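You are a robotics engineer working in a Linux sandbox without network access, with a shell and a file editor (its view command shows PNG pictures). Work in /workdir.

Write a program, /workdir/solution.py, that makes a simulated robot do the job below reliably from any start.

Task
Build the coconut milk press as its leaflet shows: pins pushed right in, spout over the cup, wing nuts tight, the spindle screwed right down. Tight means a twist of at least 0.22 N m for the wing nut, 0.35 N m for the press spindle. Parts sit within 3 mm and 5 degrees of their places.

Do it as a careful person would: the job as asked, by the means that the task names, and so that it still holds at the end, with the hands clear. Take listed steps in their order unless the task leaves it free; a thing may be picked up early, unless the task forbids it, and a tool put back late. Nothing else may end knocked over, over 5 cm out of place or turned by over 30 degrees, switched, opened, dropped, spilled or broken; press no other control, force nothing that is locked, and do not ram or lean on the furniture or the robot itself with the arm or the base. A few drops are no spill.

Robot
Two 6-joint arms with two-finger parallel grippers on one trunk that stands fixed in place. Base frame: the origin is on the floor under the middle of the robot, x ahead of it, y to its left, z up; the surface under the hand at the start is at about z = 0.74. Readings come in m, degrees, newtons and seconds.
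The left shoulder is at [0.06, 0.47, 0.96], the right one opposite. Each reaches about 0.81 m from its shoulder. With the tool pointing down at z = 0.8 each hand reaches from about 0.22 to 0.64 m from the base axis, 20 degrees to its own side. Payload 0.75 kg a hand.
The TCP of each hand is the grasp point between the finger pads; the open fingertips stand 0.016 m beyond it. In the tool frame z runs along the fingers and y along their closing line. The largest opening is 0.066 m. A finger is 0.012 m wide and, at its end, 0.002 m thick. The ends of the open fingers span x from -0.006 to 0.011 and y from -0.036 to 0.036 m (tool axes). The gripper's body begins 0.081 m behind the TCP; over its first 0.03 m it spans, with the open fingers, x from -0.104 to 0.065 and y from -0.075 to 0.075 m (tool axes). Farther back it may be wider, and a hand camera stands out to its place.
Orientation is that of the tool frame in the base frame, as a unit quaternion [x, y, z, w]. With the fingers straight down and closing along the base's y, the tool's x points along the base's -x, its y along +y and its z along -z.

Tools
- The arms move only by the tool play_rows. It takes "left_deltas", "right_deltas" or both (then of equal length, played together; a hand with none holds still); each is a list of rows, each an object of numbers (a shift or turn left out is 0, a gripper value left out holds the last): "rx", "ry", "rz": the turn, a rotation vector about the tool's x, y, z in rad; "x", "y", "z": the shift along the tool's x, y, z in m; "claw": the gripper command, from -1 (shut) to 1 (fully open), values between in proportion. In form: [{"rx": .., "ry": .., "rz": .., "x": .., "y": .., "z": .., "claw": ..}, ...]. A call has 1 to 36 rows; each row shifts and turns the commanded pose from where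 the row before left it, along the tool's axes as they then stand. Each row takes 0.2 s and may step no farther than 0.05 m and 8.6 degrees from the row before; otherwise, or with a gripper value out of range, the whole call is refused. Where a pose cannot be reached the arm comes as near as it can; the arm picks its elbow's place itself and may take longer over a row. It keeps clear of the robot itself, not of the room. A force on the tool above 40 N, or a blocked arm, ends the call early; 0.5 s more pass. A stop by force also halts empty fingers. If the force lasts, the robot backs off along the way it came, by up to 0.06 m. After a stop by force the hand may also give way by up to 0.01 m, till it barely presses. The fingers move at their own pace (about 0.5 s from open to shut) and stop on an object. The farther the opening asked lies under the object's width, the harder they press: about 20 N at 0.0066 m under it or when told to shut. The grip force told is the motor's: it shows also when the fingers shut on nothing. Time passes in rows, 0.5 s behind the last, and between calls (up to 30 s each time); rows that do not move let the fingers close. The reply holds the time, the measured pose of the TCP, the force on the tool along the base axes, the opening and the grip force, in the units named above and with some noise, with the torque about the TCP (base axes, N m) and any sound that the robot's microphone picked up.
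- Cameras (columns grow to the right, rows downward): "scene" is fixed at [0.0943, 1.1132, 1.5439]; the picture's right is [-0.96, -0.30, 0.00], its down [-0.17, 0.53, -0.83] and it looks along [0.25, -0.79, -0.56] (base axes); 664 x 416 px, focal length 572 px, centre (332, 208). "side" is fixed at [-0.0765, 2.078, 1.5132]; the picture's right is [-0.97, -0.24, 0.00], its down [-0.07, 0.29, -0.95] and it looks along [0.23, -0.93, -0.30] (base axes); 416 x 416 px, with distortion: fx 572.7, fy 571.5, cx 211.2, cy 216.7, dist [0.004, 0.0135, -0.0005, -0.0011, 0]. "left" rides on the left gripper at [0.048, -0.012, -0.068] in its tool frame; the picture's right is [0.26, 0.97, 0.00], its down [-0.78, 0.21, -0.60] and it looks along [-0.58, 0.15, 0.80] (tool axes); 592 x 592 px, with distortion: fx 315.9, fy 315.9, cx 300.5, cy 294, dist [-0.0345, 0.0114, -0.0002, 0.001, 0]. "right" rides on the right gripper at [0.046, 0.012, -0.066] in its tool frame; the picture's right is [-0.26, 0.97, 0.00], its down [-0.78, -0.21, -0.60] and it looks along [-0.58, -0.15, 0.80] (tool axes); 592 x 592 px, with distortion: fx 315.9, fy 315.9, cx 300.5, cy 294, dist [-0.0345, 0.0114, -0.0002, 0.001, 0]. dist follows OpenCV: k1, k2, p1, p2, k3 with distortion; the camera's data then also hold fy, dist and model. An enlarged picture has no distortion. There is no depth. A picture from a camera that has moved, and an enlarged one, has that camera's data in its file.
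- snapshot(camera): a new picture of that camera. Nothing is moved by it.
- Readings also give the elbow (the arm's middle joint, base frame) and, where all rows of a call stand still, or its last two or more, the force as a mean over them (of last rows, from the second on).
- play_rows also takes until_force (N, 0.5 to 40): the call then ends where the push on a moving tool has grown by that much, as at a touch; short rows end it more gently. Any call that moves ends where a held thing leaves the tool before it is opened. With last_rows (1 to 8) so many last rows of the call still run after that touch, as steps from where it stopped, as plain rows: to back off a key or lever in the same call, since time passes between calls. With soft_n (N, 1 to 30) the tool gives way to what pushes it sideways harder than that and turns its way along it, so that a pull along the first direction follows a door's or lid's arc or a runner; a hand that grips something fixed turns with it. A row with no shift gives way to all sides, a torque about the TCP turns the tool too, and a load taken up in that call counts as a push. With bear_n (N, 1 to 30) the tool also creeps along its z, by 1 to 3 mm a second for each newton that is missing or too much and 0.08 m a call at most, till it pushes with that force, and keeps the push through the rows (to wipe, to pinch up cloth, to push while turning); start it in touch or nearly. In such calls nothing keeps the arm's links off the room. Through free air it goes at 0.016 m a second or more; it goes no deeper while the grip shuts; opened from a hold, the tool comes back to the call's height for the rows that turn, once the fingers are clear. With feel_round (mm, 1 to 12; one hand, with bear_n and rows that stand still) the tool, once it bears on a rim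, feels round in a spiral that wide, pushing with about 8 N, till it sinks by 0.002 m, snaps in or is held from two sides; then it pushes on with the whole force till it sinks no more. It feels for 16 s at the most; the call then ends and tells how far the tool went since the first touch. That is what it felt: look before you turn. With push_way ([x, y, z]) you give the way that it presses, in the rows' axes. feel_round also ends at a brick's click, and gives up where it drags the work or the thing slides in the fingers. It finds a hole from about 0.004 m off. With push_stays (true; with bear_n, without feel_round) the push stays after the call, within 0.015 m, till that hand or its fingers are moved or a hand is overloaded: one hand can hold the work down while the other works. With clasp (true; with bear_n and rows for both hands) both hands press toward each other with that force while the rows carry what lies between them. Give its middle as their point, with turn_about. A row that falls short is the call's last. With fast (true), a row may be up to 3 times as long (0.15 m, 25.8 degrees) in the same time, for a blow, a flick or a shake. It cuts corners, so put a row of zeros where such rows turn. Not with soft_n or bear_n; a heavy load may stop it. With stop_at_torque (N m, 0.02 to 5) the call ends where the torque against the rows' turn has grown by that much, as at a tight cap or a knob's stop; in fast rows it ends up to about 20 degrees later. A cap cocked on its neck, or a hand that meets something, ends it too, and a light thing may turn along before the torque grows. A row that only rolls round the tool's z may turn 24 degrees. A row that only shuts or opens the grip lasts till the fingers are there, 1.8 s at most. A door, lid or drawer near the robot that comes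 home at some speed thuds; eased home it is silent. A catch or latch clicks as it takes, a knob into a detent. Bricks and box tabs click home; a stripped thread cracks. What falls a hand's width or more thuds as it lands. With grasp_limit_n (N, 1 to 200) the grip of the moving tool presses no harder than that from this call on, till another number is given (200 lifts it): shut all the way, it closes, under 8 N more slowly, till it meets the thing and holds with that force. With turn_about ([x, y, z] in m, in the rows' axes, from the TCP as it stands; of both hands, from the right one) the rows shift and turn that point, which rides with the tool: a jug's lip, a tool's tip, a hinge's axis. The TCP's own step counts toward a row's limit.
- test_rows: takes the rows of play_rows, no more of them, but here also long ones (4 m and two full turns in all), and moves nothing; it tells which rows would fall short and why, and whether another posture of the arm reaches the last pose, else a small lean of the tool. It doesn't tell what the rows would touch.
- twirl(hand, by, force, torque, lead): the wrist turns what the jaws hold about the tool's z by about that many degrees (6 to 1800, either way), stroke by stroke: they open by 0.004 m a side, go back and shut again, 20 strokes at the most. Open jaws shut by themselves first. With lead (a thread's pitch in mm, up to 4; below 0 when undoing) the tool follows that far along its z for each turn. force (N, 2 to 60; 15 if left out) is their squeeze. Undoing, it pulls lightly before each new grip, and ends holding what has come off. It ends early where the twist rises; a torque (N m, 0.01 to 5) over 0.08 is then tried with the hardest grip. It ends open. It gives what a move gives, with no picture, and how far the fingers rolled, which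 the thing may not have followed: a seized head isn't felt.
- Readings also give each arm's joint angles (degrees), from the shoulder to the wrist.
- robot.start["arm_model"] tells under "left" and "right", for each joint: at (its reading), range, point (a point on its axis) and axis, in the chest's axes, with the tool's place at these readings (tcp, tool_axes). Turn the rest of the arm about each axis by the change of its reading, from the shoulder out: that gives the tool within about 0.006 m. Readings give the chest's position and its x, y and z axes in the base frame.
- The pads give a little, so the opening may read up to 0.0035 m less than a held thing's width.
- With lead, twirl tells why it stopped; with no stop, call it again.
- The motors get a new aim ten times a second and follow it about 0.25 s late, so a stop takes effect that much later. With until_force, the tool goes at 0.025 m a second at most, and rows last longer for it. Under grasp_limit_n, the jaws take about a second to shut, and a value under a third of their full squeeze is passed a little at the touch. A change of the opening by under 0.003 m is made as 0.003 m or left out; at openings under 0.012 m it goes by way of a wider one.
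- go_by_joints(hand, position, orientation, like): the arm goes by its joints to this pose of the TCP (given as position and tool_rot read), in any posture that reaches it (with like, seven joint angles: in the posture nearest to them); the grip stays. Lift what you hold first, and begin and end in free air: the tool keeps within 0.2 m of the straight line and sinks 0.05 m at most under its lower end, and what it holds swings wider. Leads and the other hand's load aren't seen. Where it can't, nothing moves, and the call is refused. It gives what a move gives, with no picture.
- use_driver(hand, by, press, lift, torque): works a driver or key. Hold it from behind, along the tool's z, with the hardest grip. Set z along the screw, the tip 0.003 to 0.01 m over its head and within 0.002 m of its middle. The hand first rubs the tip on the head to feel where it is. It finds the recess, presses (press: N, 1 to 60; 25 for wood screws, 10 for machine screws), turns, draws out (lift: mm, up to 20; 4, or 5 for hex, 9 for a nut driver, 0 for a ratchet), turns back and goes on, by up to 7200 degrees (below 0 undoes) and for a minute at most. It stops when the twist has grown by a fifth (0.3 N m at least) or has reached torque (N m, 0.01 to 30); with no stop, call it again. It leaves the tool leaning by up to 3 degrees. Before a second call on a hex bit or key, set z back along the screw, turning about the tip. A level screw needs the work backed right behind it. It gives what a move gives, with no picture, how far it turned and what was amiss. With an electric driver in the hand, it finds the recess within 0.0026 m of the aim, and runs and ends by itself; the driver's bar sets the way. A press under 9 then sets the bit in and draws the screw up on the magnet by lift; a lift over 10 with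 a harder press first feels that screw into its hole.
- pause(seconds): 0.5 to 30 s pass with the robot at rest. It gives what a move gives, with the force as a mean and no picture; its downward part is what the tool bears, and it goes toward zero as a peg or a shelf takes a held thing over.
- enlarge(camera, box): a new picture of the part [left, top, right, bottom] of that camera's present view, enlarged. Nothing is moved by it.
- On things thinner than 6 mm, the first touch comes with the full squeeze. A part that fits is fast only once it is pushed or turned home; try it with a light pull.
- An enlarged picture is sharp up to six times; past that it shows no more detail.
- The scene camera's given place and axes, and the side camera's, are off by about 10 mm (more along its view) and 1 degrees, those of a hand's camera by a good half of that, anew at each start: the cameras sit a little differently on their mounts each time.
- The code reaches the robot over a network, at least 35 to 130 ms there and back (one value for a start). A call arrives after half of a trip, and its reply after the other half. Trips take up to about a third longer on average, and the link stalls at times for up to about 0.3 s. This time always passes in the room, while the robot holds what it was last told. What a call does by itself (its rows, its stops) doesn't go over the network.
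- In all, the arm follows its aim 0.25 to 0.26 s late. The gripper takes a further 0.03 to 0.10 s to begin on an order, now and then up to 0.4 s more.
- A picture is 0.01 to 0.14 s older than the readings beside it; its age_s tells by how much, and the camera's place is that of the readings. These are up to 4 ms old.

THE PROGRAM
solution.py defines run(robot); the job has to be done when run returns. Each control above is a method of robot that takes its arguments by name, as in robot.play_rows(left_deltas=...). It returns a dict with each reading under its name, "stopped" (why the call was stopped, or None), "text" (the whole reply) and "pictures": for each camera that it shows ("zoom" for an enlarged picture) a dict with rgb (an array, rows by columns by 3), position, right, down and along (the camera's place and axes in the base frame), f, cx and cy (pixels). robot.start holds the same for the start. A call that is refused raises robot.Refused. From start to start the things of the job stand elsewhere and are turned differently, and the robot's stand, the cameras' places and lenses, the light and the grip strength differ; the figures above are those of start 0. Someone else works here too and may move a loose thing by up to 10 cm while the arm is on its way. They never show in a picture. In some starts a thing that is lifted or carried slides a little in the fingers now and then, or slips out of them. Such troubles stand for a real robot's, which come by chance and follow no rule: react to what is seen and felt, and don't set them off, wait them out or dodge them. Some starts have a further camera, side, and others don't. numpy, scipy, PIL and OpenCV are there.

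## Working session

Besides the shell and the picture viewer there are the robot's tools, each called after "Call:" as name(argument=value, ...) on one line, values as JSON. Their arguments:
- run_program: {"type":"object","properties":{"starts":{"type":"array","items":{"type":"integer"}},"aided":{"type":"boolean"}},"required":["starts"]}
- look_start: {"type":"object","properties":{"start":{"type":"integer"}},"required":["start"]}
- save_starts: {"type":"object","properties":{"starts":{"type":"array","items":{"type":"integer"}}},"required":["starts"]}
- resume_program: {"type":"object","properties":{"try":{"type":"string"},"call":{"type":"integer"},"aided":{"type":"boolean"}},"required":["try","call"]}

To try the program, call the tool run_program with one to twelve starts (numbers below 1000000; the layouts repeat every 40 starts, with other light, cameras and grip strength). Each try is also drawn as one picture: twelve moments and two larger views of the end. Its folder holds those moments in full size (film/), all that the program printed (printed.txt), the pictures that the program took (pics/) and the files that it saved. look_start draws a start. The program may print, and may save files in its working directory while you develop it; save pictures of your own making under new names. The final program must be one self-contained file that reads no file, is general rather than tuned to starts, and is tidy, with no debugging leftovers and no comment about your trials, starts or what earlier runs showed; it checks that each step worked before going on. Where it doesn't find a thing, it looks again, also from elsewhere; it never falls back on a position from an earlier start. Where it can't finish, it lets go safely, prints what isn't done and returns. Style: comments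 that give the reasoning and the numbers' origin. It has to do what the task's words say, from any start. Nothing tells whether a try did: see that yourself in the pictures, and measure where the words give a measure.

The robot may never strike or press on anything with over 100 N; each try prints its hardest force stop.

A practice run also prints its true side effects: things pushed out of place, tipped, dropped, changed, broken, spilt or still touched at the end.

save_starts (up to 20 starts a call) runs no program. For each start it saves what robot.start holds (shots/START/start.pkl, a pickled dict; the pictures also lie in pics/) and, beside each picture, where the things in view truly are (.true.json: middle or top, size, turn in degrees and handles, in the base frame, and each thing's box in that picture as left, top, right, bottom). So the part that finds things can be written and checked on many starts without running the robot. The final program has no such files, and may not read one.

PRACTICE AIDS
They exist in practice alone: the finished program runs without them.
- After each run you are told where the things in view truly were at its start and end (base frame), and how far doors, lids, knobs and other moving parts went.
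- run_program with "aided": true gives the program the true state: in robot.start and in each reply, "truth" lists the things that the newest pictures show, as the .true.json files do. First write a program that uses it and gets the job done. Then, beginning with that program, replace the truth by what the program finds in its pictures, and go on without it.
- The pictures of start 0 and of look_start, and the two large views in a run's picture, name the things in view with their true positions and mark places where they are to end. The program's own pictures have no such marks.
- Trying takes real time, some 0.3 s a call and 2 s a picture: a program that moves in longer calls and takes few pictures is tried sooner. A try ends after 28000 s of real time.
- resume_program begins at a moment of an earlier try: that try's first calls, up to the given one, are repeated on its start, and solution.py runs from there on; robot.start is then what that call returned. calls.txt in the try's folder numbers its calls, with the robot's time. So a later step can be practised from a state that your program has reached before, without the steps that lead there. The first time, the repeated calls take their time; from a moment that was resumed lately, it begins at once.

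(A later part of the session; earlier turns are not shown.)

View /workdir/v/r6.png

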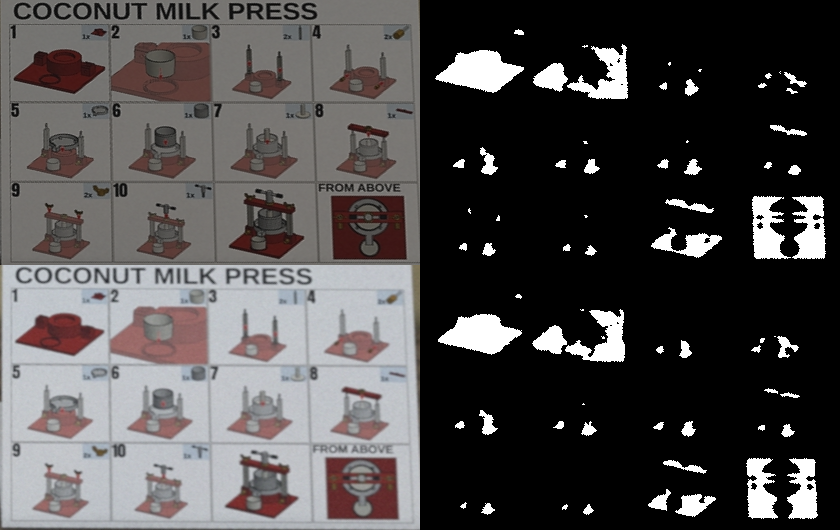

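```bash
cd /workdir; W=170 dev/lg 043_start42 "## right post" | head -110
```

```text
## right post
right post plan 2.60 True ('left', ([ 0., 0., 115.]), 16, 49, 40, ([ 0.37, -0.11, 0.75])) 0.2s
 v95 hover 0.39 [ 11.92 -6.97 12.91 -5.09 -14.5 -1.69]
Trouble: the post isn't where it was seen.
post 0.0s []
post 0.0s []
post 1.1s [(0.6, [303, 434, 751]), (0.59, [303, 434, 750]), (0.58, [308, 434, 754]), (0.58, [294, 339, 753]), (0.57, [291, 436, 748])]
 v98 close post 0.63 [302.29 435.07 750.94] tilt 89
 v99 close post 0.55 [295. 336.91 750.08] tilt 86
 v100 close post 0.47 [441.91 416.97 752.43] tilt 93
 v101 close post 0.30 [397.38 420.05 765.38] tilt 104
right post plan inf False None 2.9s
Trouble: the post isn't where it was seen.
post 0.0s []
post 0.0s []
post 1.3s [(0.6, [345, 434, 752]), (0.56, [300, 436, 752]), (0.55, [439, 401, 757]), (0.53, [405, 404, 757]), (0.52, [440, 401, 758])]
 v104 close post 0.61 [345.26 435.38 755.53] tilt 99
 v105 close post 0.62 [306.31 436.63 764.3 ] tilt 108
 v106 close post 0.54 [438.22 402.74 763.27] tilt 99
 v107 close post 0.54 [406.1 405.36 763.24] tilt 98
right post plan 0.74 True ('left', ([ 0., 0., 85.]), 16, 49, 60, ([ 0.37, -0.11, 0.75])) 0.0s
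 v108 hover 0.32 [-0.49 6.86 -5.24 6.15 -5.36 1.6 ]
Trouble: the post isn't where it was seen.
left score 0.72 [-0.56 -0.57 0.09 -0.11 0.45 0.06]
right score 0.66 [ 0.87 0.63 -1.71 -0.02 -0.52 -0.19]
left score 0.71 [-1.01 -1. -0.26 -0.07 0.37 -0.12]
post 0.0s []
post 0.0s []
post 1.0s [(0.54, [293, 334, 755]), (0.5, [368, 421, 749]), (0.49, [359, 422, 752]), (0.49, [365, 420, 756]), (0.49, [372, 416, 753])]
 v114 close post 0.56 [293.39 339.32 754.93] tilt 96
 v115 close post 0.58 [362.19 427.19 759.15] tilt 96
right post plan 19.23 False ('left', ([ 0., 0., 85.]), 16, 12, 10, ([0.37, 0.24, 0.76])) 5.2s
 v116 hover 0.81 [-12.45 -3.67 -1.01 1.11 -27.25 -11. ]
Trouble: the post lies otherwise than it seemed.
right post plan 20.19 False ('left', ([ 0., 0., 85.]), 16, 55, 50, ([0.34, 0.2 , 0.76])) 3.4s
 v117 hover 0.10 [ 15.69 39.92 35.5 -8.94 -8.16 -11.64]
Trouble: the post isn't where it was seen.
post 0.0s []
post 0.0s []
post 1.1s [(0.56, [329, 435, 754]), (0.54, [342, 435, 747]), (0.52, [396, 431, 749]), (0.45, [295, 342, 754]), (0.44, [365, 433, 749])]
 v120 close post 0.45 [330.79 435.36 757.31] tilt 99
 v121 close post 0.58 [395.94 435.8 752.43] tilt 97
right post plan 1.81 True ('left', ([ 0., 0., 85.]), 16, 37, 60, ([ 0.38, -0.11, 0.75])) 0.0s
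 v122 hover 0.57 [ 12.55 -14.03 14.03 -4.97 -5.03 -4.36]
Trouble: the post lies otherwise than it seemed.
right post plan 1.04 True ('left', ([ 0., 0., 85.]), 16, 32, 60, ([ 0.38, -0.11, 0.75])) 0.0s
 v123 hover 0.55 [ 3.31 -1.46 7.92 2.7 0.7 -0.11]
 width 0.0 of 16.0 [0.56 0.55 1.15 0. 0. 0.14]
Trouble: the fingers shut to 0 mm on the post.
left score 0.68 [-1.04 -2.63 -2.86 -0.32 -0.5 -0.02]
right score 0.60 [ 1.43 2.62 -1.57 0.06 -0.2 0.12]
left score 0.67 [-1.29 0.61 -0.72 -0.19 0.14 -0.04]
right post plan 1.57 True ('left', ([ 0., 0., 85.]), 16, 33, 60, ([ 0.37, -0.11, 0.75])) 0.0s
 v127 hover 0.61 [-21.44 0.36 4.33 2.23 -12.71 -0.16]
Trouble: the post lies otherwise than it seemed.
right post plan 1.87 True ('left', ([ 0., 0., 85.]), 16, 21, 60, ([ 0.37, -0.11, 0.75])) 0.1s
 v128 hover 0.74 [-12.91 -1.11 3.57 0.59 -20.87 -1.15]
Trouble: the post lies otherwise than it seemed.
right post plan 0.53 True ('left', ([ 0., 0., 85.]), 16, 64, 40, ([ 0.37, -0.11, 0.75])) 0.1s
 v129 hover 0.31 [ -2.83 15.5 15.34 -4.95 -10.59 13.25]
Trouble: the post isn't where it was seen.
post 0.0s []
post 0.0s []
post 1.7s [(0.64, [258, 435, 749]), (0.61, [313, 435, 748]), (0.6, [318, 435, 750]), (0.59, [350, 431, 752]), (0.58, [311, 447, 750])]
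 v132 close post 0.46 [274.75 448.46 748.93] tilt 83
 v133 close post 0.59 [314.66 437. 754.18] tilt 97
 v134 close post 0.63 [345.14 435.74 758.53] tilt 103
 v135 close post 0.65 [367.47 437.96 758.61] tilt 99
right post plan 14.28 False ('left', ([ 0., 0., 85.]), 16, 2, 10, ([0.33, 0.24, 0.76])) 8.1s
 v136 hover 0.95 [ -6.67 -13.39 21.38 -1.48 -22.26 -7.57]
Trouble: the post lies otherwise than it seemed.
left score 0.71 [-0.52 0.14 -0.38 -0.32 -0.12 -0.15]
right score 0.65 [ 1.67 2.56 -3.17 0.13 -0.44 0.04]
left score 0.74 [-0.68 -0.97 0.58 -0.13 -0.07 -0.07]
right post plan 13.56 False ('left', ([ 0., 0., 85.]), 16, 9, 40, ([0.38, 0.36, 0.76])) 12.1s
 v140 hover 0.90 [-0.44 -2.2 0.19 2.61 -5.4 -0.1 ]
 width 0.0 of 16.0 [ 0.54 -0.57 0.85 -0.11 0.01 0.23]
Trouble: the fingers shut to 0 mm on the post.
right post plan 13.56 False ('left', ([ 0., 0., 85.]), 16, 5, 40, ([0.34, 0.25, 0.76])) 5.4s
 v141 hover 0.89 [ 6.34 -2.22 -0.05 1.84 -1.64 -0.13]
 width 0.0 of 16.0 [ 1.69 -2.08 1.95 -0.29 -0.39 0.01]
Trouble: the fingers shut to 0 mm on the post.
right post plan 13.64 False ('left', ([ 0., 0., 85.]), 16, 10, 30, ([0.3 , 0.25, 0.76])) 7.4s
 v142 hover 0.76 [-2.9 6.77 -4.87 -1.74 -1.01 4.78]
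 width 0.0 of 16.0 [-0.37 -0.62 1.17 -0.16 0.05 -0.08]
Trouble: the fingers shut to 0 mm on the post.
Giving up: the fingers shut to 0 mm on the post.
Not done: right post, left pin, right pin, pan, basket, plunger, crosshead, left nut, right nut, spindle.
== cpu 113 s, mem 434 MB, robot 750.8 s, wall 766
== checkpoint end call 458 t 766
```

```bash
cd /workdir; cat src/75_hands.py
```

```text
# ---------------------------------------------------------------- taking, fitting and leaving parts

class Hands:
    def __init__(self, rig, eyes, finder):
        self.rig, self.eyes, self.finder = rig, eyes, finder

    def reach(self, arm, T, back):
        """Bring the tool to the pose T by way of a point so far behind it."""
        self.rig.travel(arm, arm.posture(moved(T, back)))
        arm.line(T)

    def close_on(self, plan):
        """Put the fingers round a part, after a last look at it, and shut them."""
        arm, bite, thing, kind = plan.arm, plan.bite, plan.source.thing, plan.source.thing.kind
        thing.T, arm.tried = plan.start, (kind, bite)
        if arm.width < WIDEST - 3 * MM:
            arm.grip(WIDEST)
        self.rig.travel(arm, arm.posture(thing.T @ bite.G @ shift(z=-HOVER)))
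        view = self.eyes.look(arm, thing.middle, thing.shape.size + 0.02)
        if thing.anchor is None and kind is not BASE:
            fit = self.finder.close_fit(view, kind, thing.T, self.eyes.blinds(thing))
        else:
            fit = locate(view, thing.shape, [Fit(thing.T, spread(3, 1.5))], self.eyes.blinds(thing), tries=80)
        self.eyes.drawn.append((view, thing.shape, inv(view.C) @ fit.T))
        off = change(thing.T, fit.T, bite.centre)
        print('   v%d hover %.2f' % (view.n, fit.merit), off / np.repeat([MM, DEG], 3))
        if fit.merit < LIKELY - 0.05:
            raise Lost(thing)
        thing.T = fit.T
        if norm(off[:3]) > 0.012 or norm(off[3:]) > 15 * DEG:
            # From here the pan's spout may be out of sight, and so the way that it is turned.
            raise Lost(thing) if kind is PAN else Trouble(f"the {thing.name} lies otherwise than it seemed")
        G = thing.T @ bite.G
        if bite.opening * MM < WIDEST - 3 * MM:
            arm.grip(bite.opening * MM)
        arm.line(G @ shift(z=-0.022))
        arm.settle(G @ shift(z=-0.022), within=1.2 * MM, slack=G[:3, 2], tries=4)
        arm.line(G, step=0.008)
        arm.settle(G, within=1.2 * MM, tries=2)
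        if norm(change(arm.T, G)[:3]) > 5 * MM:
            raise Trouble(f"the fingers don't get round the {thing.name}")
        arm.grip(0, grasp_limit_n=kind.squeeze)
        print('   width %.1f of %.1f' % (arm.width / MM, bite.width), change(arm.T, G) / np.repeat([MM, DEG], 3))
        if not -5 < arm.width / MM - bite.width < 3.5:
            raise Trouble(f"the fingers shut to {arm.width / MM:.0f} mm on the {thing.name}")

    def take(self, plan):
        """Pick a part up, and see how it sits in the hand."""
        arm, thing, out = plan.arm, plan.source.thing, plan.source.out
        self.close_on(plan)
        # The fingers have drawn the part to their middle.
        centre = carry(inv(arm.T) @ thing.T, plan.bite.centre)
        thing.anchor, thing.local, thing.seat = arm, shift(y=-centre[1]) @ inv(arm.T) @ thing.T, None
        arm.held, arm.bite = thing, plan.bite
        if out.any():
            arm.line(moved(arm.T, out), step=0.01)
            self.check_hold(arm)

    def grip_doubt(self, arm, size=1.0):
        """A held part shifts along the pads, and above all swings about the closing line."""
        pivot = lever(arm.held.middle - carry(arm.T, np.array([PAD_X, 0, TIP - 4]) * MM))
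        return pivot @ turned(spread(np.array([1.5, 0.7, 1.5]) * size, np.array([2, 4, 2]) * size), arm.T) @ pivot.T

    def check_hold(self, arm):
        """Measure how a part sits in the hand. If it has slid down a long way, its upright edges still
        fit where it was; so any fit that isn't very good has to beat those farther down."""
        thing, eyes = arm.held, self.eyes
        size, clarity, blinds = thing.shape.size, thing.kind.clarity, eyes.blinds(thing)
        for own in (True, False):
            view = eyes.look(arm, thing.middle, 1.3 * size) if own else eyes.watch(
                [self.rig.other(arm)], thing.middle, size + 0.03, 0.3, 30, [thing])
            fit = locate(view, thing.shape, [Fit(thing.T, self.grip_doubt(arm, 1 if own else 2))], blinds, tries=60)
            if fit.merit < (SURE + 0.03) * clarity:
                priors = [Fit(moved(thing.T, -drop * Z), self.grip_doubt(arm, wide))
                          for drop in np.arange(0, min(size, 0.075), 0.008) for wide in (2.5, 7)]
                other = locate(view, thing.shape, priors, blinds, tries=50)
                fit = other if other.merit > fit.merit + 0.04 and other.share > 0.6 * fit.share else fit
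            eyes.drawn.append((view, thing.shape, inv(view.C) @ fit.T))
            print('   v%d hold %.2f share %.2f' % (view.n, fit.merit / clarity, fit.share), change(thing.T, fit.T, thing.shape.middle) / np.repeat([MM, DEG], 3))
            if fit.merit > LIKELY * clarity:
                thing.T = fit.T
                return
        raise Trouble(f"the {thing.name} doesn't show in the hand")

    def leave(self, arm, anchor=None):
        """Let go of a part where it is, and draw the hand back."""
        thing = arm.held
        arm.relax()
        thing.attach(anchor)
        arm.held = arm.tried = None
        arm.grip(arm.bite.opening * MM)
        arm.line(arm.T @ shift(z=-HOVER), step=0.012)

    def put_down(self, arm, T):
        """Set the held part down at the pose T. The last 3 mm make sure that it stands."""
        self.rig.travel(arm, arm.posture(moved(T, 0.03 * Z) @ inv(arm.held.local)))
        with contextlib.suppress(Trouble):  # it has to be put down all the same
            self.check_hold(arm)
        tool = T @ inv(arm.held.local)
        self.reach(arm, moved(tool, 0.008 * Z), 0.014 * Z)
        arm.settle(moved(tool, 0.008 * Z), within=1.5 * MM, tries=3)
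        arm.line(moved(tool, -0.003 * Z), step=0.003)
        self.leave(arm)

    def gauge(self, arm, point, seat, thing, doubt):
        """A Gauge for a part and its seat's guides, which have some play on the base."""
        doubts = {self.finder.base: spread(2.5, 0.5)}
        for guide in reversed(seat.guides):
            doubts.setdefault(guide, spread(*guide.kind.play))
        if seat.kind is NUT:  # the stud has only 0.7 mm of play in the crosshead's hole
            post, crosshead = seat.guides
            post.attach(crosshead)
            hole = lever(post.middle - carry(post.T, (SHOULDER_Z + 16) * MM * Z))
            doubts[post] = hole @ spread((0.5, 0.5, 0.3), (0.8, 0.8, 1.5)) @ hole.T
        return Gauge(self.eyes, arm, point, {**doubts, thing: doubt}, [*seat.guides, thing])

    def line_up(self, arm, seat, guide, point, radius):
        """Measure a held part against the guide that it is to meet at a point."""
        thing = arm.held
        gauge = self.gauge(arm, point, seat, thing, self.grip_doubt(arm))
        gauge.take(self.eyes.look(arm, (point + thing.middle) / 2, max(seat.radius, 0.7 * thing.shape.size)), (thing, guide))
        doubt = gauge.narrow(thing, guide, seat.inward, radius, 0.35 * MM, [self.rig.other(arm)])
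        print('   lined up, doubt %.2f' % (doubt / MM), change(thing.T, seat.place() @ seat.variant(thing.T), seat.tip) / np.repeat([MM, DEG], 3))
        if gauge.scores[thing] < 0.45 or doubt > 1.2 * MM and guide not in gauge.missed and thing in gauge.missed:
            raise Trouble(f"the {thing.name} doesn't show in the hand")
        if doubt > 1.2 * MM:
            raise Lost(self.finder.base)

    @contextlib.contextmanager
    def base_held_down(self, worker, end):
        """A pin takes up to 25 N, and some 10 N slide the base. So while one arm works its way to the
        pose 'end', the other presses on the base with 22 N, and with 7 N against the pin's way. The
        nearer it is to the pin's line, the less the base can swing round it."""
        rig, base, arm = self.rig, self.finder.base, self.rig.other(worker)
        spots = [(x, y, PLATE) for x, y in itertools.product((50, -95), (-85, -55, 55, 85))]
        spots += [41.2 * level(a) + PEDESTAL_TOP * Z for a in np.arange(8) * np.pi / 4]
        leans = [-Z] + [level(a) * np.sin(lean) - Z * np.cos(lean) for lean in (20 * DEG, 35 * DEG) for a in np.arange(12) * np.pi / 6]
        tip, way = np.array([PAD_X, 0, TIP]) * MM, base.T[:3, 0]
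        T = np.array([frame(z, level(a), p) for p in carry(base.T, np.array(spots) * MM) for z in leans
                      for a in np.arange(8) * np.pi / 4]) @ shift(*-tip)
        q = arm.posture(moved(T, 0.02 * Z))
        beside = np.abs((T[:, :3, 3] - end[:3, 3]) @ base.T[:3, 1])
        cost = strain(q) + 0.1 * np.nan_to_num(np.abs(q - arm.q)).sum(1) + T[:, 2, 2] + 15 * beside
        # The commands lead both arms by some 30 or 40 mm, and the robot keeps those apart.
        ahead = worker.posture([worker.T, end, moved(end, 0.04 * way)])
        busy = worker.balls(ahead[np.isfinite(ahead).all(1)])
        order = np.argsort(cost)[:np.isfinite(cost).sum()]
        for i in order[rig.room(placed(moved(T[order], 0.02 * Z), OUTPOSTS[1:])) > 0.012]:
            balls = arm.balls(arm.posture([moved(T[i], step) for step in (0.02 * Z, 0.008 * Z, -0.025 * (Z + way))]), 0)
            if (rig.room(balls[0]) > 0.012 and rig.room(balls[1]) > 0.004 and rig.apart(balls, busy).min() > 0.03
                    and rig.route(arm, q[i]) is not None):
                break
        else:
            print('   no brace')
            yield
            return
        print('   brace', carry(inv(base.T) @ T[i], tip) / MM, T[i, :3, 2])
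        arm.grip(0, grasp_limit_n=200)
        rig.travel(arm, q[i], make_way=False)
        try:
            arm.settle(moved(T[i], 0.008 * Z), tip, 2 * MM, Z, 2)
            arm.line(moved(T[i], -2 * MM * Z), step=4 * MM)
            forces = [-Z * down - way * back for down, back in ((4, 0), (9, 0), (15, 0), (20, 2), (22, 5), (22, 7))]
            arm.press([arm.T] * len(forces), forces, tip)
            print('   braced', change(T[i], arm.T, tip) / np.repeat([MM, DEG], 3), arm.force)
            yield
        finally:
            worker.relax()
            print('   unbraced', change(T[i], arm.T, tip) / np.repeat([MM, DEG], 3), arm.force)
            arm.relax()
            arm.line(moved(arm.T, 0.025 * Z))
            rig.park_all([arm])

    def hook(self, arm, seat, variant):
        """The posts lean in their sockets by up to 3 mm at the top, each its own way. So the crosshead
        goes onto one stud first, tilted, and draws that along till the other hole is over its stud.
        If it lands on a stud's top it swivels in the fingers, which the hand's camera shows."""
        thing = arm.held
        posts = sorted(seat.guides, key=lambda post: -norm(post.middle - self.rig.other(arm).shoulder))
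        holes = [POST_Y * MM * Y * np.sign(carry(inv(seat.place() @ variant), post.middle)[1]) for post in posts]

        def top(i):
            return carry(posts[i].T, STUD_TOP * MM * Z)

        def over(i, heights, aside=0 * Z):
            """The tool's pose with hole i over its stud, and both holes so many mm above the studs' tops."""
            T = seat.place() @ variant @ turn(X, (heights[0] - heights[1]) * MM / (2 * holes[0][1]))
            return moved(T, top(i) + heights[i] * MM * Z + aside - carry(T, holes[i])) @ inv(thing.local)

        missed = None
        for _ in range(9):
            heights = np.array([(carry(thing.T, holes[i]) - top(i))[2] / MM for i in (0, 1)])
            print('   hook', heights, 'studs apart %.1f' % (norm(top(0) - top(1)) / MM))
            if heights.max() < -3.5:
                return True
            i = int(heights[0] < -3.5)
            ready, near, down = np.array([[(7, 22), (2.5, 19), (-7, 10)], [(-7, 5), (-7, 2.5), (-8, -7)]][i])
            if missed == i:
                # Friction drags the post along to the end of its play; so the circles are wider than that.
                arm.trace([over(i, heights + (down - heights) * t, (3 + 3 * t) * MM * level(4 * np.pi * t))
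                           for t in np.linspace(0, 1, 18)] + [over(i, down)] * 2)
                missed = None
            else:
                arm.line(over(i, ready), step=5 * MM)
                self.line_up(arm, seat, posts[i], top(i), 0.055)
                arm.line(over(i, near), step=5 * MM)
                arm.settle(over(i, near), carry(thing.local, holes[i]), slack=Z, tries=8 - 3 * i)
                arm.line(over(i, down), step=1.5 * MM)
                missed = i
            self.check_hold(arm)
        return False

    def insert(self, arm, seat, goal):
        """Push the held part into its seat. Tells whether it has gone in; a pin, at least half way."""
        thing, way = arm.held, seat.inward
        tip, across = carry(thing.local, seat.tip), frame(way, goal[:3, 1])[:3, :2].T

        def tool(short, aside=np.zeros(2)):
            return moved(goal, aside @ across - short * way) @ inv(thing.local)

        if seat.short(thing) > seat.depth:
            arm.line(tool(seat.depth + 2.5 * MM), about=tip)
            arm.settle(tool(seat.depth + 2.5 * MM), tip, slack=way)
            arm.line(tool(max(seat.depth - 7 * MM, -2 * MM)), step=2.5 * MM)
        # A pin is a push fit: at the end it gets a little more force than it slid with.
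        force, firm, aside, stalls, on_rim = 0.0, 10.0 * (seat.kind is PIN), np.zeros(2), 0, False
        short = min(seat.short(thing) + 3 * MM, seat.depth)
        for _ in range(40):
            before, short = short, seat.short(thing)
            off = across @ change(thing.T, goal, seat.tip)[:3]
            print('      F %.0f short %.1f' % (force, short / MM), off / MM, arm.force)
            if norm(off) > 0.012:
                raise Trouble(f"the {thing.name} is far off its place")
            inside, moving = short < max(seat.depth - 4.5 * MM, 1.5 * MM), before - short > 0.8 * MM
            if inside and on_rim:  # it may only have given way in the fingers
                self.check_hold(arm)
                if not seat.entered(thing, MM):
                    return False
                tip = carry(thing.local, seat.tip)
            on_rim = not inside and force > 0
            home = short < (2 * MM if force >= 3 and not moving else 1.2 * MM)
            if stalls == 2 or home and force >= firm or short < -4 * MM:  # in the last case the base slides
                break
            if inside and moving and not force and not firm and short > 2 * MM:
                arm.line(tool(-2 * MM), step=4 * MM)
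                continue
            if firm and short > 2.5 * MM:
                firm = min(force + 2.5, seat.force)
            if not moving or not force or home:
                most = seat.force if inside else min(seat.force, 11)  # on a rim, more would only shove the base
                stalls += force >= most
                force = min(force + 1 + seat.force / 15, most)
            # On the rim it is steered back to the middle; a wriggle helps it over chamfers and friction.
            aside = aside * 0.5 if inside else np.clip(aside + 0.6 * off, -2.5 * MM, 2.5 * MM)
            radius = (seat.wriggle if force > 2 else MM) + stalls * MM
            circle = [] if moving or home else [radius * level(a)[:2] for a in np.arange(6) * np.pi / 3]
            poses = [tool(short - 2 * MM, aside + step) for step in (*circle, 0, 0)]
            arm.press(poses, [force * way] * len(poses), tip)
        return short < (seat.depth / 2 if seat.kind is PIN else 2.5 * MM)

    def start_thread(self, arm, seat, goal):
        """Turn a nut a little under a light push. Once its thread has caught, it doesn't follow the hand up."""
        tip = carry(arm.held.local, seat.tip)
        poses = [around(goal, goal[:3, 3], -Z * a) @ inv(arm.held.local) for a in np.linspace(0, TWIST, 13)]
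        self.rig.make_room(arm, arm.path(poses))
        arm.press(poses, [-3 * Z] * len(poses), tip)
        low = arm.T
        arm.trace([moved(low, up * MM * Z) for up in (3, 6, 9)])
        rise = change(low, arm.T, tip)[2]
        print('   thread: short %.1f rise %.1f' % ((carry(low, tip) - goal[:3, 3])[2] / MM, rise / MM), arm.force)
        if rise < 4 * MM:
            arm.trace([low])
        return rise < 4 * MM

    def fit(self, arm, seat, end):
        """Bring the held part to its seat, where it is to have about the pose 'end', and put it in.
        A pin or a thread that has been started goes on from where it is."""
        thing, variant = arm.held, seat.variant(end)

        def before():
            return moved(seat.place() @ variant, -seat.inward * (seat.depth + 0.008)) @ inv(thing.local)

        def started():
            return seat.entered(thing, 12 * MM * (seat.kind is PIN))

        def withdraw():
            if seat.short(thing) < seat.depth + 3 * MM:
                arm.line(moved(arm.T, seat.inward * (seat.short(thing) - seat.depth - 0.008)), step=5 * MM)

        def attempt():
            self.check_hold(arm)
            if not started():
                withdraw()
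                arm.line(before(), step=5 * MM, about=carry(thing.local, seat.tip))
            if seat.kind is not CROSSHEAD:
                mouth = carry(thing.T, seat.tip) + (seat.short(thing) - seat.depth) / 2 * seat.inward
                self.line_up(arm, seat, seat.guides[0], mouth, seat.radius)
            elif not self.hook(arm, seat, variant):
                raise Trouble("the crosshead doesn't go over the studs")
            goal = seat.place() @ variant
            end = goal @ inv(thing.local)
            with self.base_held_down(arm, end) if seat.kind is PIN else contextlib.nullcontext():
                if seat.kind is not PIN:
                    self.rig.make_room(arm, arm.path([end]))
                home = self.insert(arm, seat, goal)
                if seat.kind is NUT:
                    home = seat.entered(thing, 0) and self.start_thread(arm, seat, goal)
                if not home:
                    withdraw()
                return home

        if not started():
            self.reach(arm, before(), -0.006 * seat.inward)
        try:
            if not any(attempt() for _ in range(3)):
                raise Trouble(f"the {thing.name} doesn't go into its place")
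        except Trouble:
            if (arm.adrift or seat.kind in (PIN, NUT)) and seat.entered(thing, 2 * MM):  # it sticks: better to take it anew
                self.leave(arm, self.finder.base)
            elif seat.entered(thing, -3 * MM):
                with contextlib.suppress(Trouble):
                    withdraw()
            raise

    def back_off(self, arm):
        """After a mishap, get the hand into free air: upward with a part, else back along the fingers."""
        if self.rig.room(arm.balls()) < 0.015:
            arm.relax()
            if not arm.held:
                arm.grip(arm.width + 0.012)
            arm.line(moved(arm.T, 0.03 * Z) if arm.held else arm.T @ shift(z=-0.035), step=0.008)

    def inspect(self, thing, seat):
        """Look at a part in its seat. Tells whether it is within the job's 3 mm and 5 degrees of
        its place; a pin has to be right in."""
        guide = seat.guides[-1]
        for doubt in (spread(1.5, 1.5), spread(7, 8)):
            gauge = self.gauge(None, thing.middle, seat, thing, doubt)
            gauge.narrow(thing, guide, 0 * Z, max(seat.radius, thing.shape.size + 0.01), 0.6 * MM, self.rig.arms)
            off = change(seat.place() @ shift(z=-seat.travel) @ seat.variant(thing.T), thing.T, thing.shape.middle)
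            if len(seat.turns) > 2:  # it may be turned any way about its own axis
                off[3:] = cross(seat.place()[:3, 2], thing.T[:3, 2])
            print('   inspect', thing.name, 'score %.2f guide %.2f' % (gauge.scores[thing], gauge.scores[guide]), off / np.repeat([MM, DEG], 3))
            seen = gauge.scores[thing] > LIKELY - 0.05
            if seen and norm(off[:3]) < 2.8 * MM and norm(off[3:]) < 4.5 * DEG and (thing.kind is not PIN or seat.short(thing) < 1.3 * MM):
                return True
            if seen and gauge.scores[guide]:
                return False
        # If the guide doesn't show either, the whole press has moved.
        raise Lost(thing if gauge.scores[guide] else self.finder.base)
```

```bash
cd /workdir; W=170 dev/lg 043_start42 "## left post" "## right post" | head -60; grep -n "def post_shape" -A16 src/30_parts.py; sed -n 1,20p src/30_parts.py
```

```text
## left post
left post plan 0.15 True ('right', ([ 0., 0., 85.]), 16, 31, 30, ([0.4 , 0.05, 0.75])) 0.0s
 v67 hover 0.82 [ 0.29 -0.43 1.59 0.48 -0.32 0.21]
 width 15.1 of 16.0 [ 0.6 0.08 2.63 0.02 -0.18 -0.12]
 v68 hold 0.81 share 0.90 [-0.26 2.13 0.41 -1.25 -0.25 0.04]
 STOP 228 stopped in row 16 (right hand): the held thing left the tool; the commanded pose is now the measured one
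Trouble: the right arm stopped: stopped in row 16 (right hand): the held thing left the tool; the commanded pose is now the measured one.
 v69 in press post 0.21 share 1.00 [ 9.71 -6.59 4.71 -0.68 -3.34 -12.86]
 v70 in press post 0.09 share 1.00 [-4.31 44.03 3. 24.48 -1.44 -3.51]
post 0.0s []
post 0.0s []
post 1.2s [(0.51, [302, -117, 757]), (0.5, [302, -117, 758]), (0.5, [303, -117, 758]), (0.44, [301, -112, 760]), (0.41, [335, -117, 758])]
 v73 close post 0.43 [ 302.73 -114.07 754.16] tilt 89
post 0.1s []
post 0.1s [(0.67, [508, -213, 833])]
post 10.4s [(0.77, [804, 446, 754]), (0.74, [688, 127, 749]), (0.74, [816, 447, 748]), (0.67, [508, -213, 833]), (0.67, [680, -63, 753])]
 v84 close post 0.52 [805.34 449.53 750.05] tilt 88
 v85 close post 0.55 [281.73 337.45 752.62] tilt 94
 v86 close post 0.62 [292.62 440.3 753.15] tilt 88
 v87 close post 0.52 [604.86 436.66 751.03] tilt 100
left post plan 0.15 True ('right', ([ 0., 0., 85.]), 16, 32, 30, ([0.4 , 0.05, 0.75])) 0.5s
 v88 hover 0.88 [-0. 1.21 0.4 -2.29 -0.89 -0.41]
 width 15.1 of 16.0 [-0.26 -0.18 1.1 0.09 0.18 0.08]
 v89 hold 0.90 share 0.91 [-0.14 0.23 0.84 0.3 -0.49 0.09]
 v90 hold 0.91 share 0.91 [ 0.06 0.08 0.25 -0.15 0.02 -0.23]
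 lined up, doubt 0.29 [ 1.59 1.05 -40.23 0.26 0.04 -0.41]
 F 0 short 28.6 [ 0.01 -0.25] [-0.4 0.8 1.6]
 F 0 short 0.5 [ 0.3 -1.09] [2.2 0.9 5.7]
 inspect post score 0.88 guide 0.71 [-0.12 -0.29 0.96 0.12 -0.06 0.28]
== checkpoint leftpost call 301 t 512
97:def post_shape():
98-    s = Shape(2)
99-    s.prism(square(6), 0, 3, edges="")
100-    s.prism(square(8), 3, SHOULDER_Z)
101-    s.loop(square(8), 25.5)
102-    s.round(3.9, SHOULDER_Z, 164.8, edges="bs")
103-    s.circle(3, STUD_TOP)
104-    for x in (8, -8):
105-        s.circle(3.5, x, shift(0, 0, PIN_Z - PLATE) @ ALONG_X, blur=0.4)
106-    return s.finish()
107-
108-
109-def pin_shape():
110-    """The pin's z runs from its eight-sided head to its tip."""
111-    s = Shape(1)
112-    s.prism([7.75 * level((k + 0.5) * np.pi / 4)[:2] for k in range(8)], -19.4, 0, blur=0.1)
113-    s.round(3, 0, 28.2, edges="s")


# ---------------------------------------------------------------- the kit and the hand
# All sizes are in mm, measured by fitting these shapes to enlarged pictures of the real things.
# Each part's z points up in the finished press. The press's x points from the cup to the
# pedestal, on whose axis its origin lies.

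TABLE = 0.74          # height of the table, from the job's description
BOARD = 8 * MM        # thickness of the two boards that the parts are laid out on
PLATE, CUP_X, RECESS_Z, PEDESTAL_TOP, PAN_FLOOR = 12, -94, 47.3, 56, 13
POST_Y, SOCKET_X, SOCKET_TOP, PIN_Z, SHOULDER_Z, STUD_TOP = 80, 16.3, 47.1, 28.2, 138, 166


def base_shape():
    s = Shape(3)
    s.prism(rectangle(-129.3, 65.3, -101.3, 101.3), 0.7, PLATE - 0.7, edges="")
    corners = rectangle(-127.5, 63.5, -99.5, 99.5)  # axes of the plate's rounded edges
    for a, b in zip(corners, np.roll(corners, -1, 0)):
        for z in (2.5, PLATE - 2.5):
            s.outline([*a, z], [*b, z], 2.5, blur=0.2)
```

```bash
cd /workdir; export OMP_NUM_THREADS=1 OPENBLAS_NUM_THREADS=1; dev/mo r7 043_start42 r69 r71 r72 r79 r80 r81 86 136 140
```

```text
(no output)
```

View /workdir/v/r7.png

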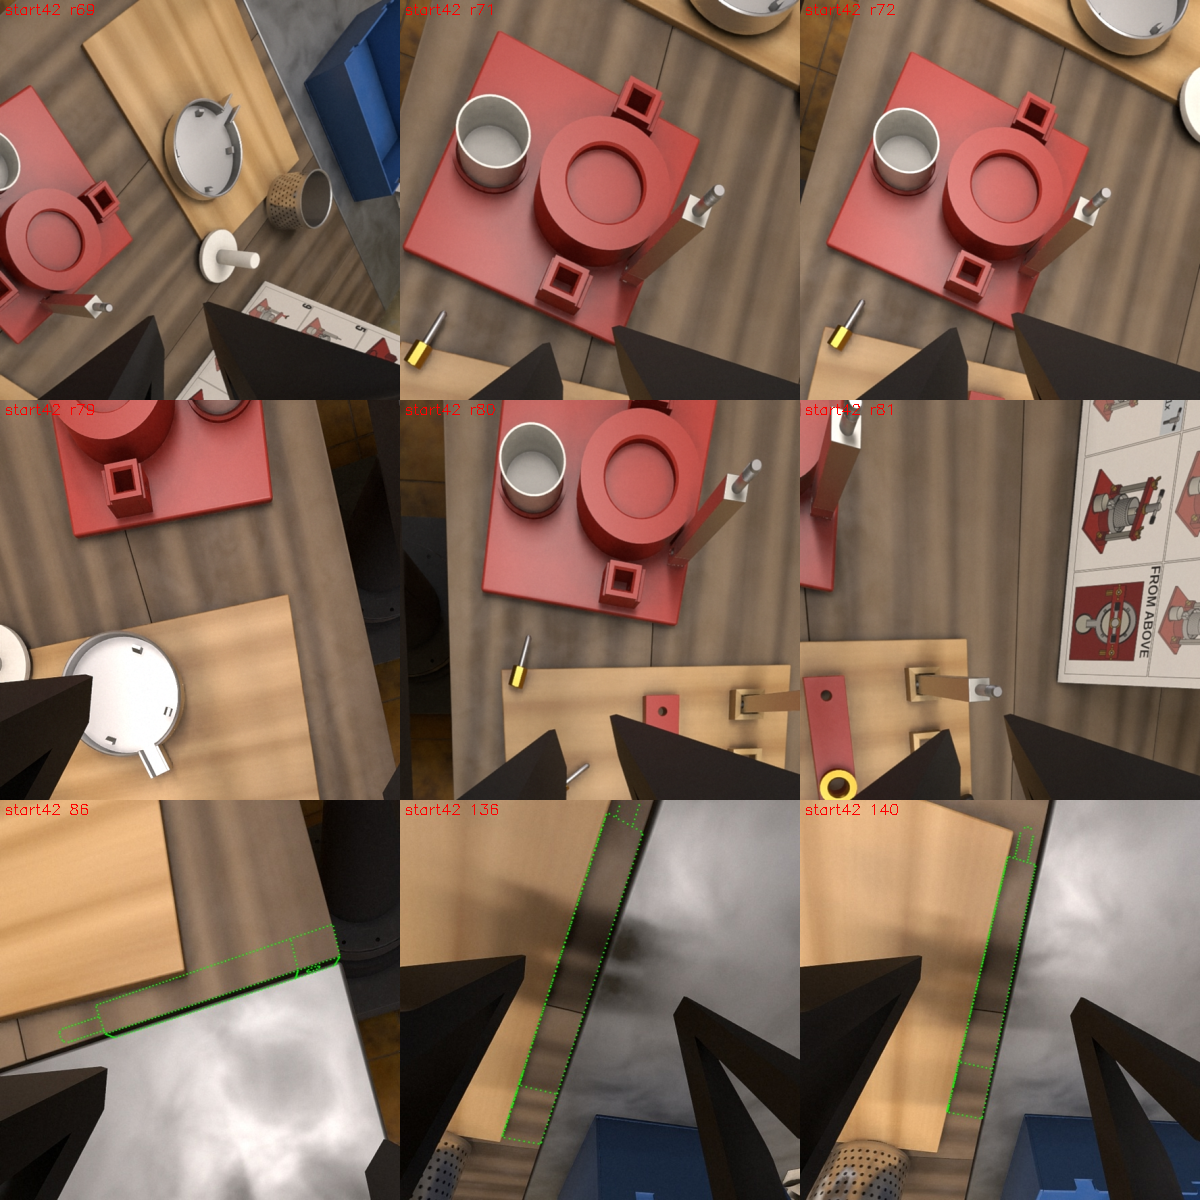

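```bash
cd /workdir; export OMP_NUM_THREADS=1 OPENBLAS_NUM_THREADS=1; cp -r src /tmp/src_bak8; cat dev/ed.py; grep -n "def with_spout" -B1 -A14 src/30_parts.py; sed -n 1,138p src/10_shape.py | grep -n "def \|\"\"\"" ; dev/mo r8 043_start42 r109 r110 r111 r124 r125 r137 ; grep -l "close post .* tilt \(8\|9\)" runs/0[34]*/log.txt | head -20
```

```text
def sub(p,a,b):
    p='/workdir/src/'+p; s=open(p).read(); assert s.count(a)==1,(p,a,s.count(a)); open(p,'w').write(s.replace(a,b))
def cut(p,a,b,new):
    p='/workdir/src/'+p; s=open(p).read(); i=s.index(a); j=s.index(b,i) if b else len(s); open(p,'w').write(s[:i]+new+s[j:])
58-
59:def with_spout(s):
60-    for side in (1, -1):  # its two walls
61-        s.prism(rectangle(-86, -61, side * 8.3, side * 10.8), 9, 26.8, edges="")
62-        for y, z in ((10.8, 26.8), (8.3, 26.8), (8.3, PAN_FLOOR), (10.8, 9)):
63-            s.line([-86, side * y, z], [-61, side * y, z])
64-        s.line([-86, side * 10.8, 9], [-86, side * 10.8, 26.8])
65-    s.line([-86, -8.3, PAN_FLOOR], [-86, 8.3, PAN_FLOOR])
66-    return s
67-
68-
69-def pan_shape():
70-    s = Shape(3)
71-    s.round(30, 0, 9, edges="b", blur=0.3)
72-    s.round(60, 9, PAN_FLOOR, edges="")
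73-    s.round(60, PAN_FLOOR, 30, bore=57, edges="")
6:    """A rigid thing, built in mm from convex blocks and round pieces (which may be bored).
11:    """
13:    def __init__(self, step=3.0):
17:    def line(self, a, b, F=np.eye(4), radius=0.0, blur=0.0):
18:        """A straight edge. blur (mm) is how loosely the picture's edge is tied to it."""
24:    def outline(self, a, b, radius, F=np.eye(4), blur=0.0):
28:    def circle(self, r, z, F=np.eye(4), blur=0.0, arc=(0, 360)):
34:    def loop(self, polygon, z, F=np.eye(4), blur=0.0):
38:    def hull(self, points, F=np.eye(4)):
39:        """A convex solid that has no edges of its own."""
44:    def prism(self, polygon, z0, z1, F=np.eye(4), edges="tbs", blur=0.0):
45:        """edges names those that show: top, bottom, sides."""
54:    def round(self, r, z0, z1, F=np.eye(4), bore=0.0, edges="tbs", blur=0.0):
55:        """edges: top, bottom, sides, and T, B for the bore's top and bottom."""
64:    def finish(self):
65:        """Pack everything into arrays, in metres."""
76:    def gap(self, points):
77:        """Distance of points from the solids, below zero inside; too small rather than too big."""
89:    def hides(self, eye, points, grow=-0.15 * MM):
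90:        """Which points are hidden from the eye. The solids are shrunk a little by default, so
91:        that they don't hide their own edges."""
118:    def edges_from(self, eye):
119:        """The samples as seen from the eye, and which of them the shape itself leaves in view."""
129:def rectangle(x0, x1, y0, y1):
133:def square(half):
runs/036_start18/log.txt
runs/040_start33/log.txt
runs/043_start42/log.txt
runs/043_start48/log.txt
```

View /workdir/v/r8.png

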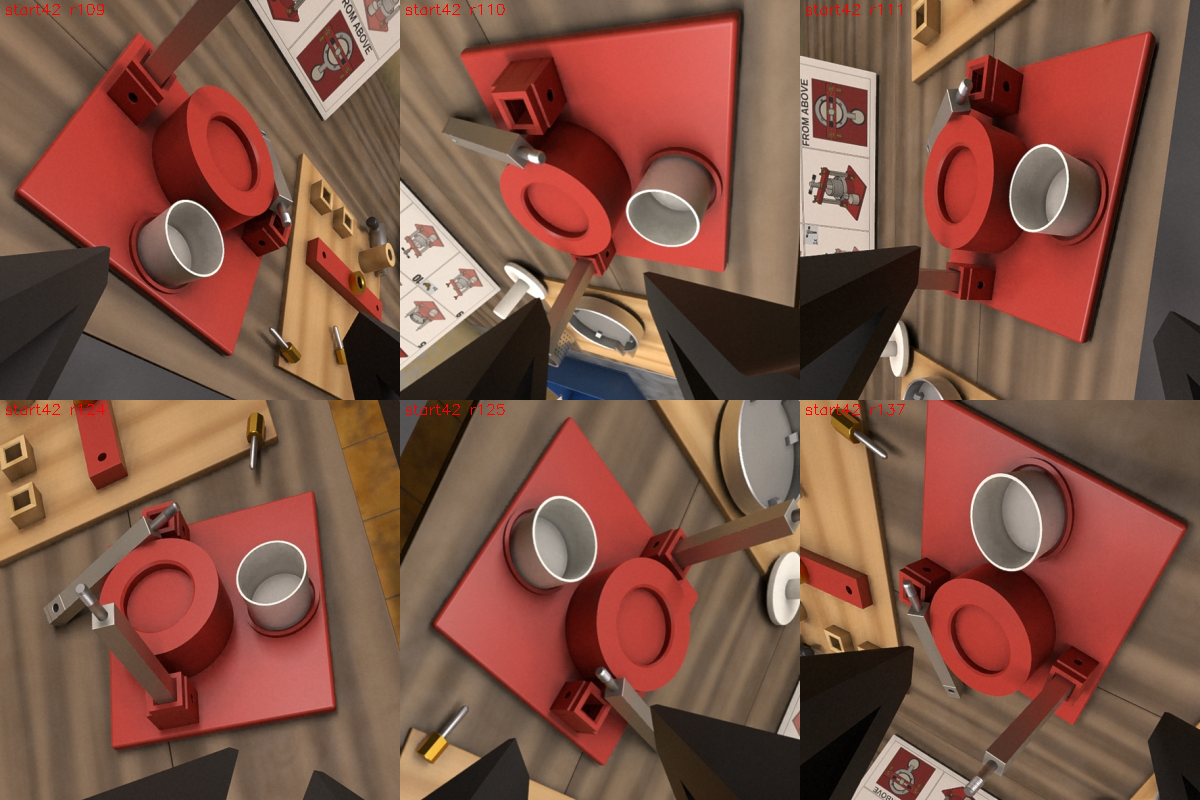

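```bash
cd /workdir; for f in runs/03[5-9]*/log.txt runs/04*/log.txt; do awk -v f=$(basename $(dirname $f)) '/^## /{step=$0} /^Trouble.*held thing left/{n=1; printf "%s %s SLIP ->", f, step} n&&/^== checkpoint/{print " ", $3; n=0} n&&/^Giving/{print " GAVE UP"; n=0}' $f; done; echo; cat runs/04[03]*/log.txt | grep "^Trouble" | sed 's/[0-9]\+/N/g' | cut -c1-100 | sort | uniq -c | sort -rn | head -30
```

```text
035_start18 ## right pin SLIP ->  rightpin
035_start18 ## left nut SLIP ->035_start18 ## left nut SLIP -> GAVE UP
035_start22 ## crosshead SLIP -> GAVE UP
037_start26 ## left nut SLIP ->  leftnut
037_start27 ## cup SLIP -> GAVE UP
037_start28 ## left pin SLIP ->  leftpin
037_start29 ## left pin SLIP ->  leftpin
037_start29 ## left nut SLIP ->  leftnut
040_start38 ## spindle SLIP ->040_start38 ## spindle SLIP -> GAVE UP
043_start42 ## left post SLIP ->  leftpost
043_start43 ## left nut SLIP ->  leftnut

     13 Trouble: the base isn't where it was seen.
     12 Trouble: no camera can be brought to look there.
     10 Trouble: the robot holds the right arm back.
     10 Trouble: the left arm has no free way.
      8 Trouble: the pin isn't where it was seen.
      7 Trouble: the spindle doesn't come to lie within reach.
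      6 Trouble: the post lies otherwise than it seemed.
      6 Trouble: the post isn't where it was seen.
      6 Trouble: the pin doesn't sit right.
      6 Trouble: the fingers shut to N mm on the post.
      6 Trouble: the basket isn't where it was seen.
      4 Trouble: the wing nut isn't where it was seen.
      3 Trouble: the right arm stopped: stopped in row N (right hand): the held thing left the tool; the com
      3 Trouble: the pan lies otherwise than it seemed.
      3 Trouble: the pan isn't where it was seen.
      2 Trouble: the post doesn't show in the hand.
      2 Trouble: the fingers shut to N mm on the wing nut.
      1 Trouble: the wing nut lies otherwise than it seemed.
      1 Trouble: the right arm stopped: stopped in row N (right hand): the force on the tool passed its limi
      1 Trouble: the pan doesn't show in the hand.
      1 Trouble: the left arm stopped: stopped in row N (left hand): the held thing left the tool; the comma
      1 Trouble: the fingers don't get round the pan.
      1 Trouble: a move is out of the right arm's reach.
```

```bash
cd /workdir; cat src/50_rig.py
```

```text
# ---------------------------------------------------------------- both arms in the room

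MARGIN = 0.025  # room kept on the way; the arm cuts corners by less than that
# Balls for a first sieve of tool poses: the fingertips, the rail's ends and the case on the gripper's back.
OUTPOSTS = np.array([[0, 0, 0, 15], [0, 70, -94, 15], [0, -70, -94, 15], [-78, 0, -127, 31]]) * MM


class NoWay(Trouble):
    """No safe way leads to a posture."""


class Rig:
    """Both arms, the things that they know of, and safe ways between those."""

    def __init__(self, robot):
        self.robot = robot
        self.arms = [Arm(self, name) for name in HANDS]
        self.things = [obstacle("robot's platform", -500, 175, -800, 800, 0, 840)]

    def call(self, method, **arguments):
        try:
            reply = getattr(self.robot, method)(**arguments)
        except self.robot.Refused as refusal:
            raise Trouble(f"{method} was refused: {refusal}") from None
        if method != "enlarge":
            for arm in self.arms:
                arm.read(reply)
        return reply

    def other(self, arm):
        return self.arms[arm is self.arms[0]]

    def standing(self, skip=()):
        return [t for t in self.things if t not in skip and t.anchor not in self.arms]

    def top(self, points, inset=0.0):
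        """Height of the level top under each point: the table's, a board's or the base plate's."""
        points = np.asarray(points)
        heights = np.full(points.shape[:-1], TABLE)
        for thing in self.things:
            if thing.kind in TOPS:
                low, high, height = TOPS[thing.kind]
                local = carry(inv(thing.T), points)[..., :2]
                heights[((local > low + inset) & (local < high - inset)).all(-1)] = TABLE + height
        return heights

    def room(self, balls, skip=(), arm=None):
        """The least gap, 40 mm at most, that each set of balls leaves to the table, to the standing
        things and, if an arm is named, to that arm."""
        centres, radii = balls[..., :3].reshape(-1, 3), balls[..., 3].ravel()
        gap = np.minimum(centres[:, 2] - TABLE, radii + 0.04)
        for thing in self.standing(skip):
            T = thing.T
            corners = carry(T, thing.shape.corners)
            near = np.flatnonzero(centres[:, 2] - gap < corners[:, 2].max())
            outside = np.maximum(corners.min(0) - centres[near], centres[near] - corners.max(0)).max(1)
            near = near[outside < gap[near]]
            if len(near):
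                gap[near] = np.minimum(gap[near], thing.shape.gap((centres[near] - T[:3, 3]) @ T[:3, :3]))
        least = (gap - radii).reshape(balls.shape[:-1]).min(-1)
        # The robot keeps its arms farther apart than they need to be.
        return np.minimum(least, self.apart(balls, arm.balls()) - 0.015) if arm else least

    def apart(self, balls, others):
        """The least gap between each set of balls and some others; small ones count as 8 mm in radius."""
        others = others.reshape(-1, 4)
        others = others[(others[:, 3] > 0.008) | (np.arange(len(others)) % 6 == 0)]
        gap = (cdist(balls[..., :3].reshape(-1, 3), others[:, :3]) - np.maximum(others[:, 3], 0.008)).min(1)
        return (gap.reshape(balls.shape[:-1]) - balls[..., 3]).min(-1)

    def make_room(self, arm, q):
        """Park the other arm if this one is to work near it, in any of these postures. The robot keeps
        the arms' commands apart, and those lead a pushing arm by up to 70 mm."""
        if np.min(self.apart(arm.balls(q), self.other(arm).balls())) < 0.07:
            self.park(self.other(arm))

    def way_out(self, arm, q):
        """Readings along a straight way from a cramped posture into the open: the way with most room."""
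        T = arm.chain(q).T
        ways = [Z, -T[:3, 2], unit(Z - T[:3, 2])] + [unit(level(a) + up * Z) for a in np.arange(12) * np.pi / 6 for up in (0.1, 1)]
        far = np.arange(0, 0.2, 0.008)
        paths = arm.posture([[moved(T, way * f) for f in far] for way in ways])
        reached = np.isfinite(strain(paths)) & (np.abs(paths - q).max(-1) < 90 * DEG)
        room = np.where(reached, self.room(arm.balls(np.nan_to_num(paths)), arm=self.other(arm)), -1)
        worth = np.minimum.accumulate(room + 0.003 * (far < 0.01), 1) + 0.5 * np.minimum(room, MARGIN) - 0.02 * far
        way, steps = np.unravel_index(worth.argmax(), worth.shape)
        return paths[way, :steps + 1]

    def route(self, arm, goal, margin=MARGIN, start=None):
        """Corners of a way, straight in the joints, on which the arm keeps a margin."""
        if not np.isfinite(goal).all():
            return None
        start, other = arm.q if start is None else start, self.other(arm)
        ends = arm.chain(np.array([start, goal])).T[:, :3, 3]
        end_room = self.room(arm.balls(np.array([start, goal])), arm=other)
        if end_room[1] < 0:
            return None

        def raised(q):
            """Fifteen stops near a posture: above it, nearer the shoulder, and back along the tool."""
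            T = arm.chain(q).T
            inward = unit((arm.shoulder - T[:3, 3]) * [1, 1, 0])
            ways = [up * Z + back * inward for up in (0.04, 0.09, 0.15, 0.24) for back in (0, 0.05, 0.12)]
            return arm.posture([moved(T, way) for way in ways + [-back * T[:3, 2] for back in (0.04, 0.08, 0.13)]])

        stops = np.vstack([start, goal, raised(start), raised(goal), raised((start + goal) / 2), self.rest(arm)])
        good = np.flatnonzero(np.isfinite(strain(stops[2:]))) + 2
        firsts, lasts = good[good < 17], good[(good >= 17) & (good < 32)]
        ways = [(0, 1)] + [(0, i, 1) for i in good] + [(0, i, j, 1) for i in good for j in good if i < 17 <= j or j < 32 <= i and j >= 17]
        ways += [(0, i, len(stops) - 1, j, 1) for i in firsts for j in lasts]

        @functools.cache
        def length(i, j):
            return np.abs((stops[i] - stops[j]) * [0.5, 0.5, 0.4, 0.2, 0.2, 0.12]).sum() + 0.05

        @functools.cache
        def free(i, j):
            path = np.linspace(stops[i], stops[j], int(length(i, j) / 0.025) + 2)
            far = norm(arm.chain(path).T[:, None, :3, 3] - ends, axis=2)
            # The margin tapers off toward ends that lie nearer than that to something.
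            need = np.minimum(margin, (end_room - 2 * MM + 0.15 * far).min(1))
            return np.isfinite(strain(path[1:-1])[far[1:-1, 0] > 0.05]).all() and (self.room(arm.balls(path), arm=other) >= need).all()

        for way in sorted(ways, key=lambda way: sum(map(length, way, way[1:]))):
            if all(map(free, way, way[1:])):
                return stops[list(way)]
        return None

    def rest(self, arm):
        """The posture in which an arm is out of the other's way: high up on its own side."""
        return arm.posture(frame(-Z + 0.3 * X, Y, (0.33, 0.47 * arm.side, 1.1)))

    def travel(self, arm, goal, make_way=True):
        if make_way:
            self.make_room(arm, goal)
        try:
            self.cross_over(arm, goal, make_way)
        except HeldBack:
            if make_way:
                self.park(self.other(arm))
            self.cross_over(arm, goal, False, 2 * MARGIN)

    def cross_over(self, arm, goal, make_way, margin=MARGIN):
        if arm.adrift:
            arm.take_aim()
        corners, step, first, last = self.route(arm, goal, margin), 0.035, [], []
        if corners is None and make_way:
            self.park(self.other(arm))
            corners = self.route(arm, goal)
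        if corners is None and self.room(arm.balls(goal), arm=self.other(arm)) > 0:
            first, last = self.way_out(arm, arm.q), self.way_out(arm, goal)[::-1]
            corners = self.route(arm, last[0], start=first[-1])
            if corners is None:  # slower, it cuts corners less
                corners, step = self.route(arm, last[0], MARGIN / 3, first[-1]), 0.012
        if corners is None:
            raise NoWay(f"the {arm.name} arm has no free way")
        if len(first) > 1:
            arm.run(first, step=0.008)
        arm.run(*(np.linspace(a, b, 30) for a, b in zip(corners, corners[1:])), step=step)
        if len(last) > 1:
            arm.settle(arm.chain(last[0]).T, within=2 * MM, tries=2)
            arm.run(last, step=0.008)

    def park(self, arm):
        if np.abs(arm.q - self.rest(arm)).max() > 5 * DEG:
            self.travel(arm, self.rest(arm), make_way=False)

    def park_all(self, arms):
        """Park these arms as far as can be. One may have to wait till the other has gone."""
        for arm in (*arms, *arms[:-1]):
            with contextlib.suppress(Trouble):
                self.park(arm)
```

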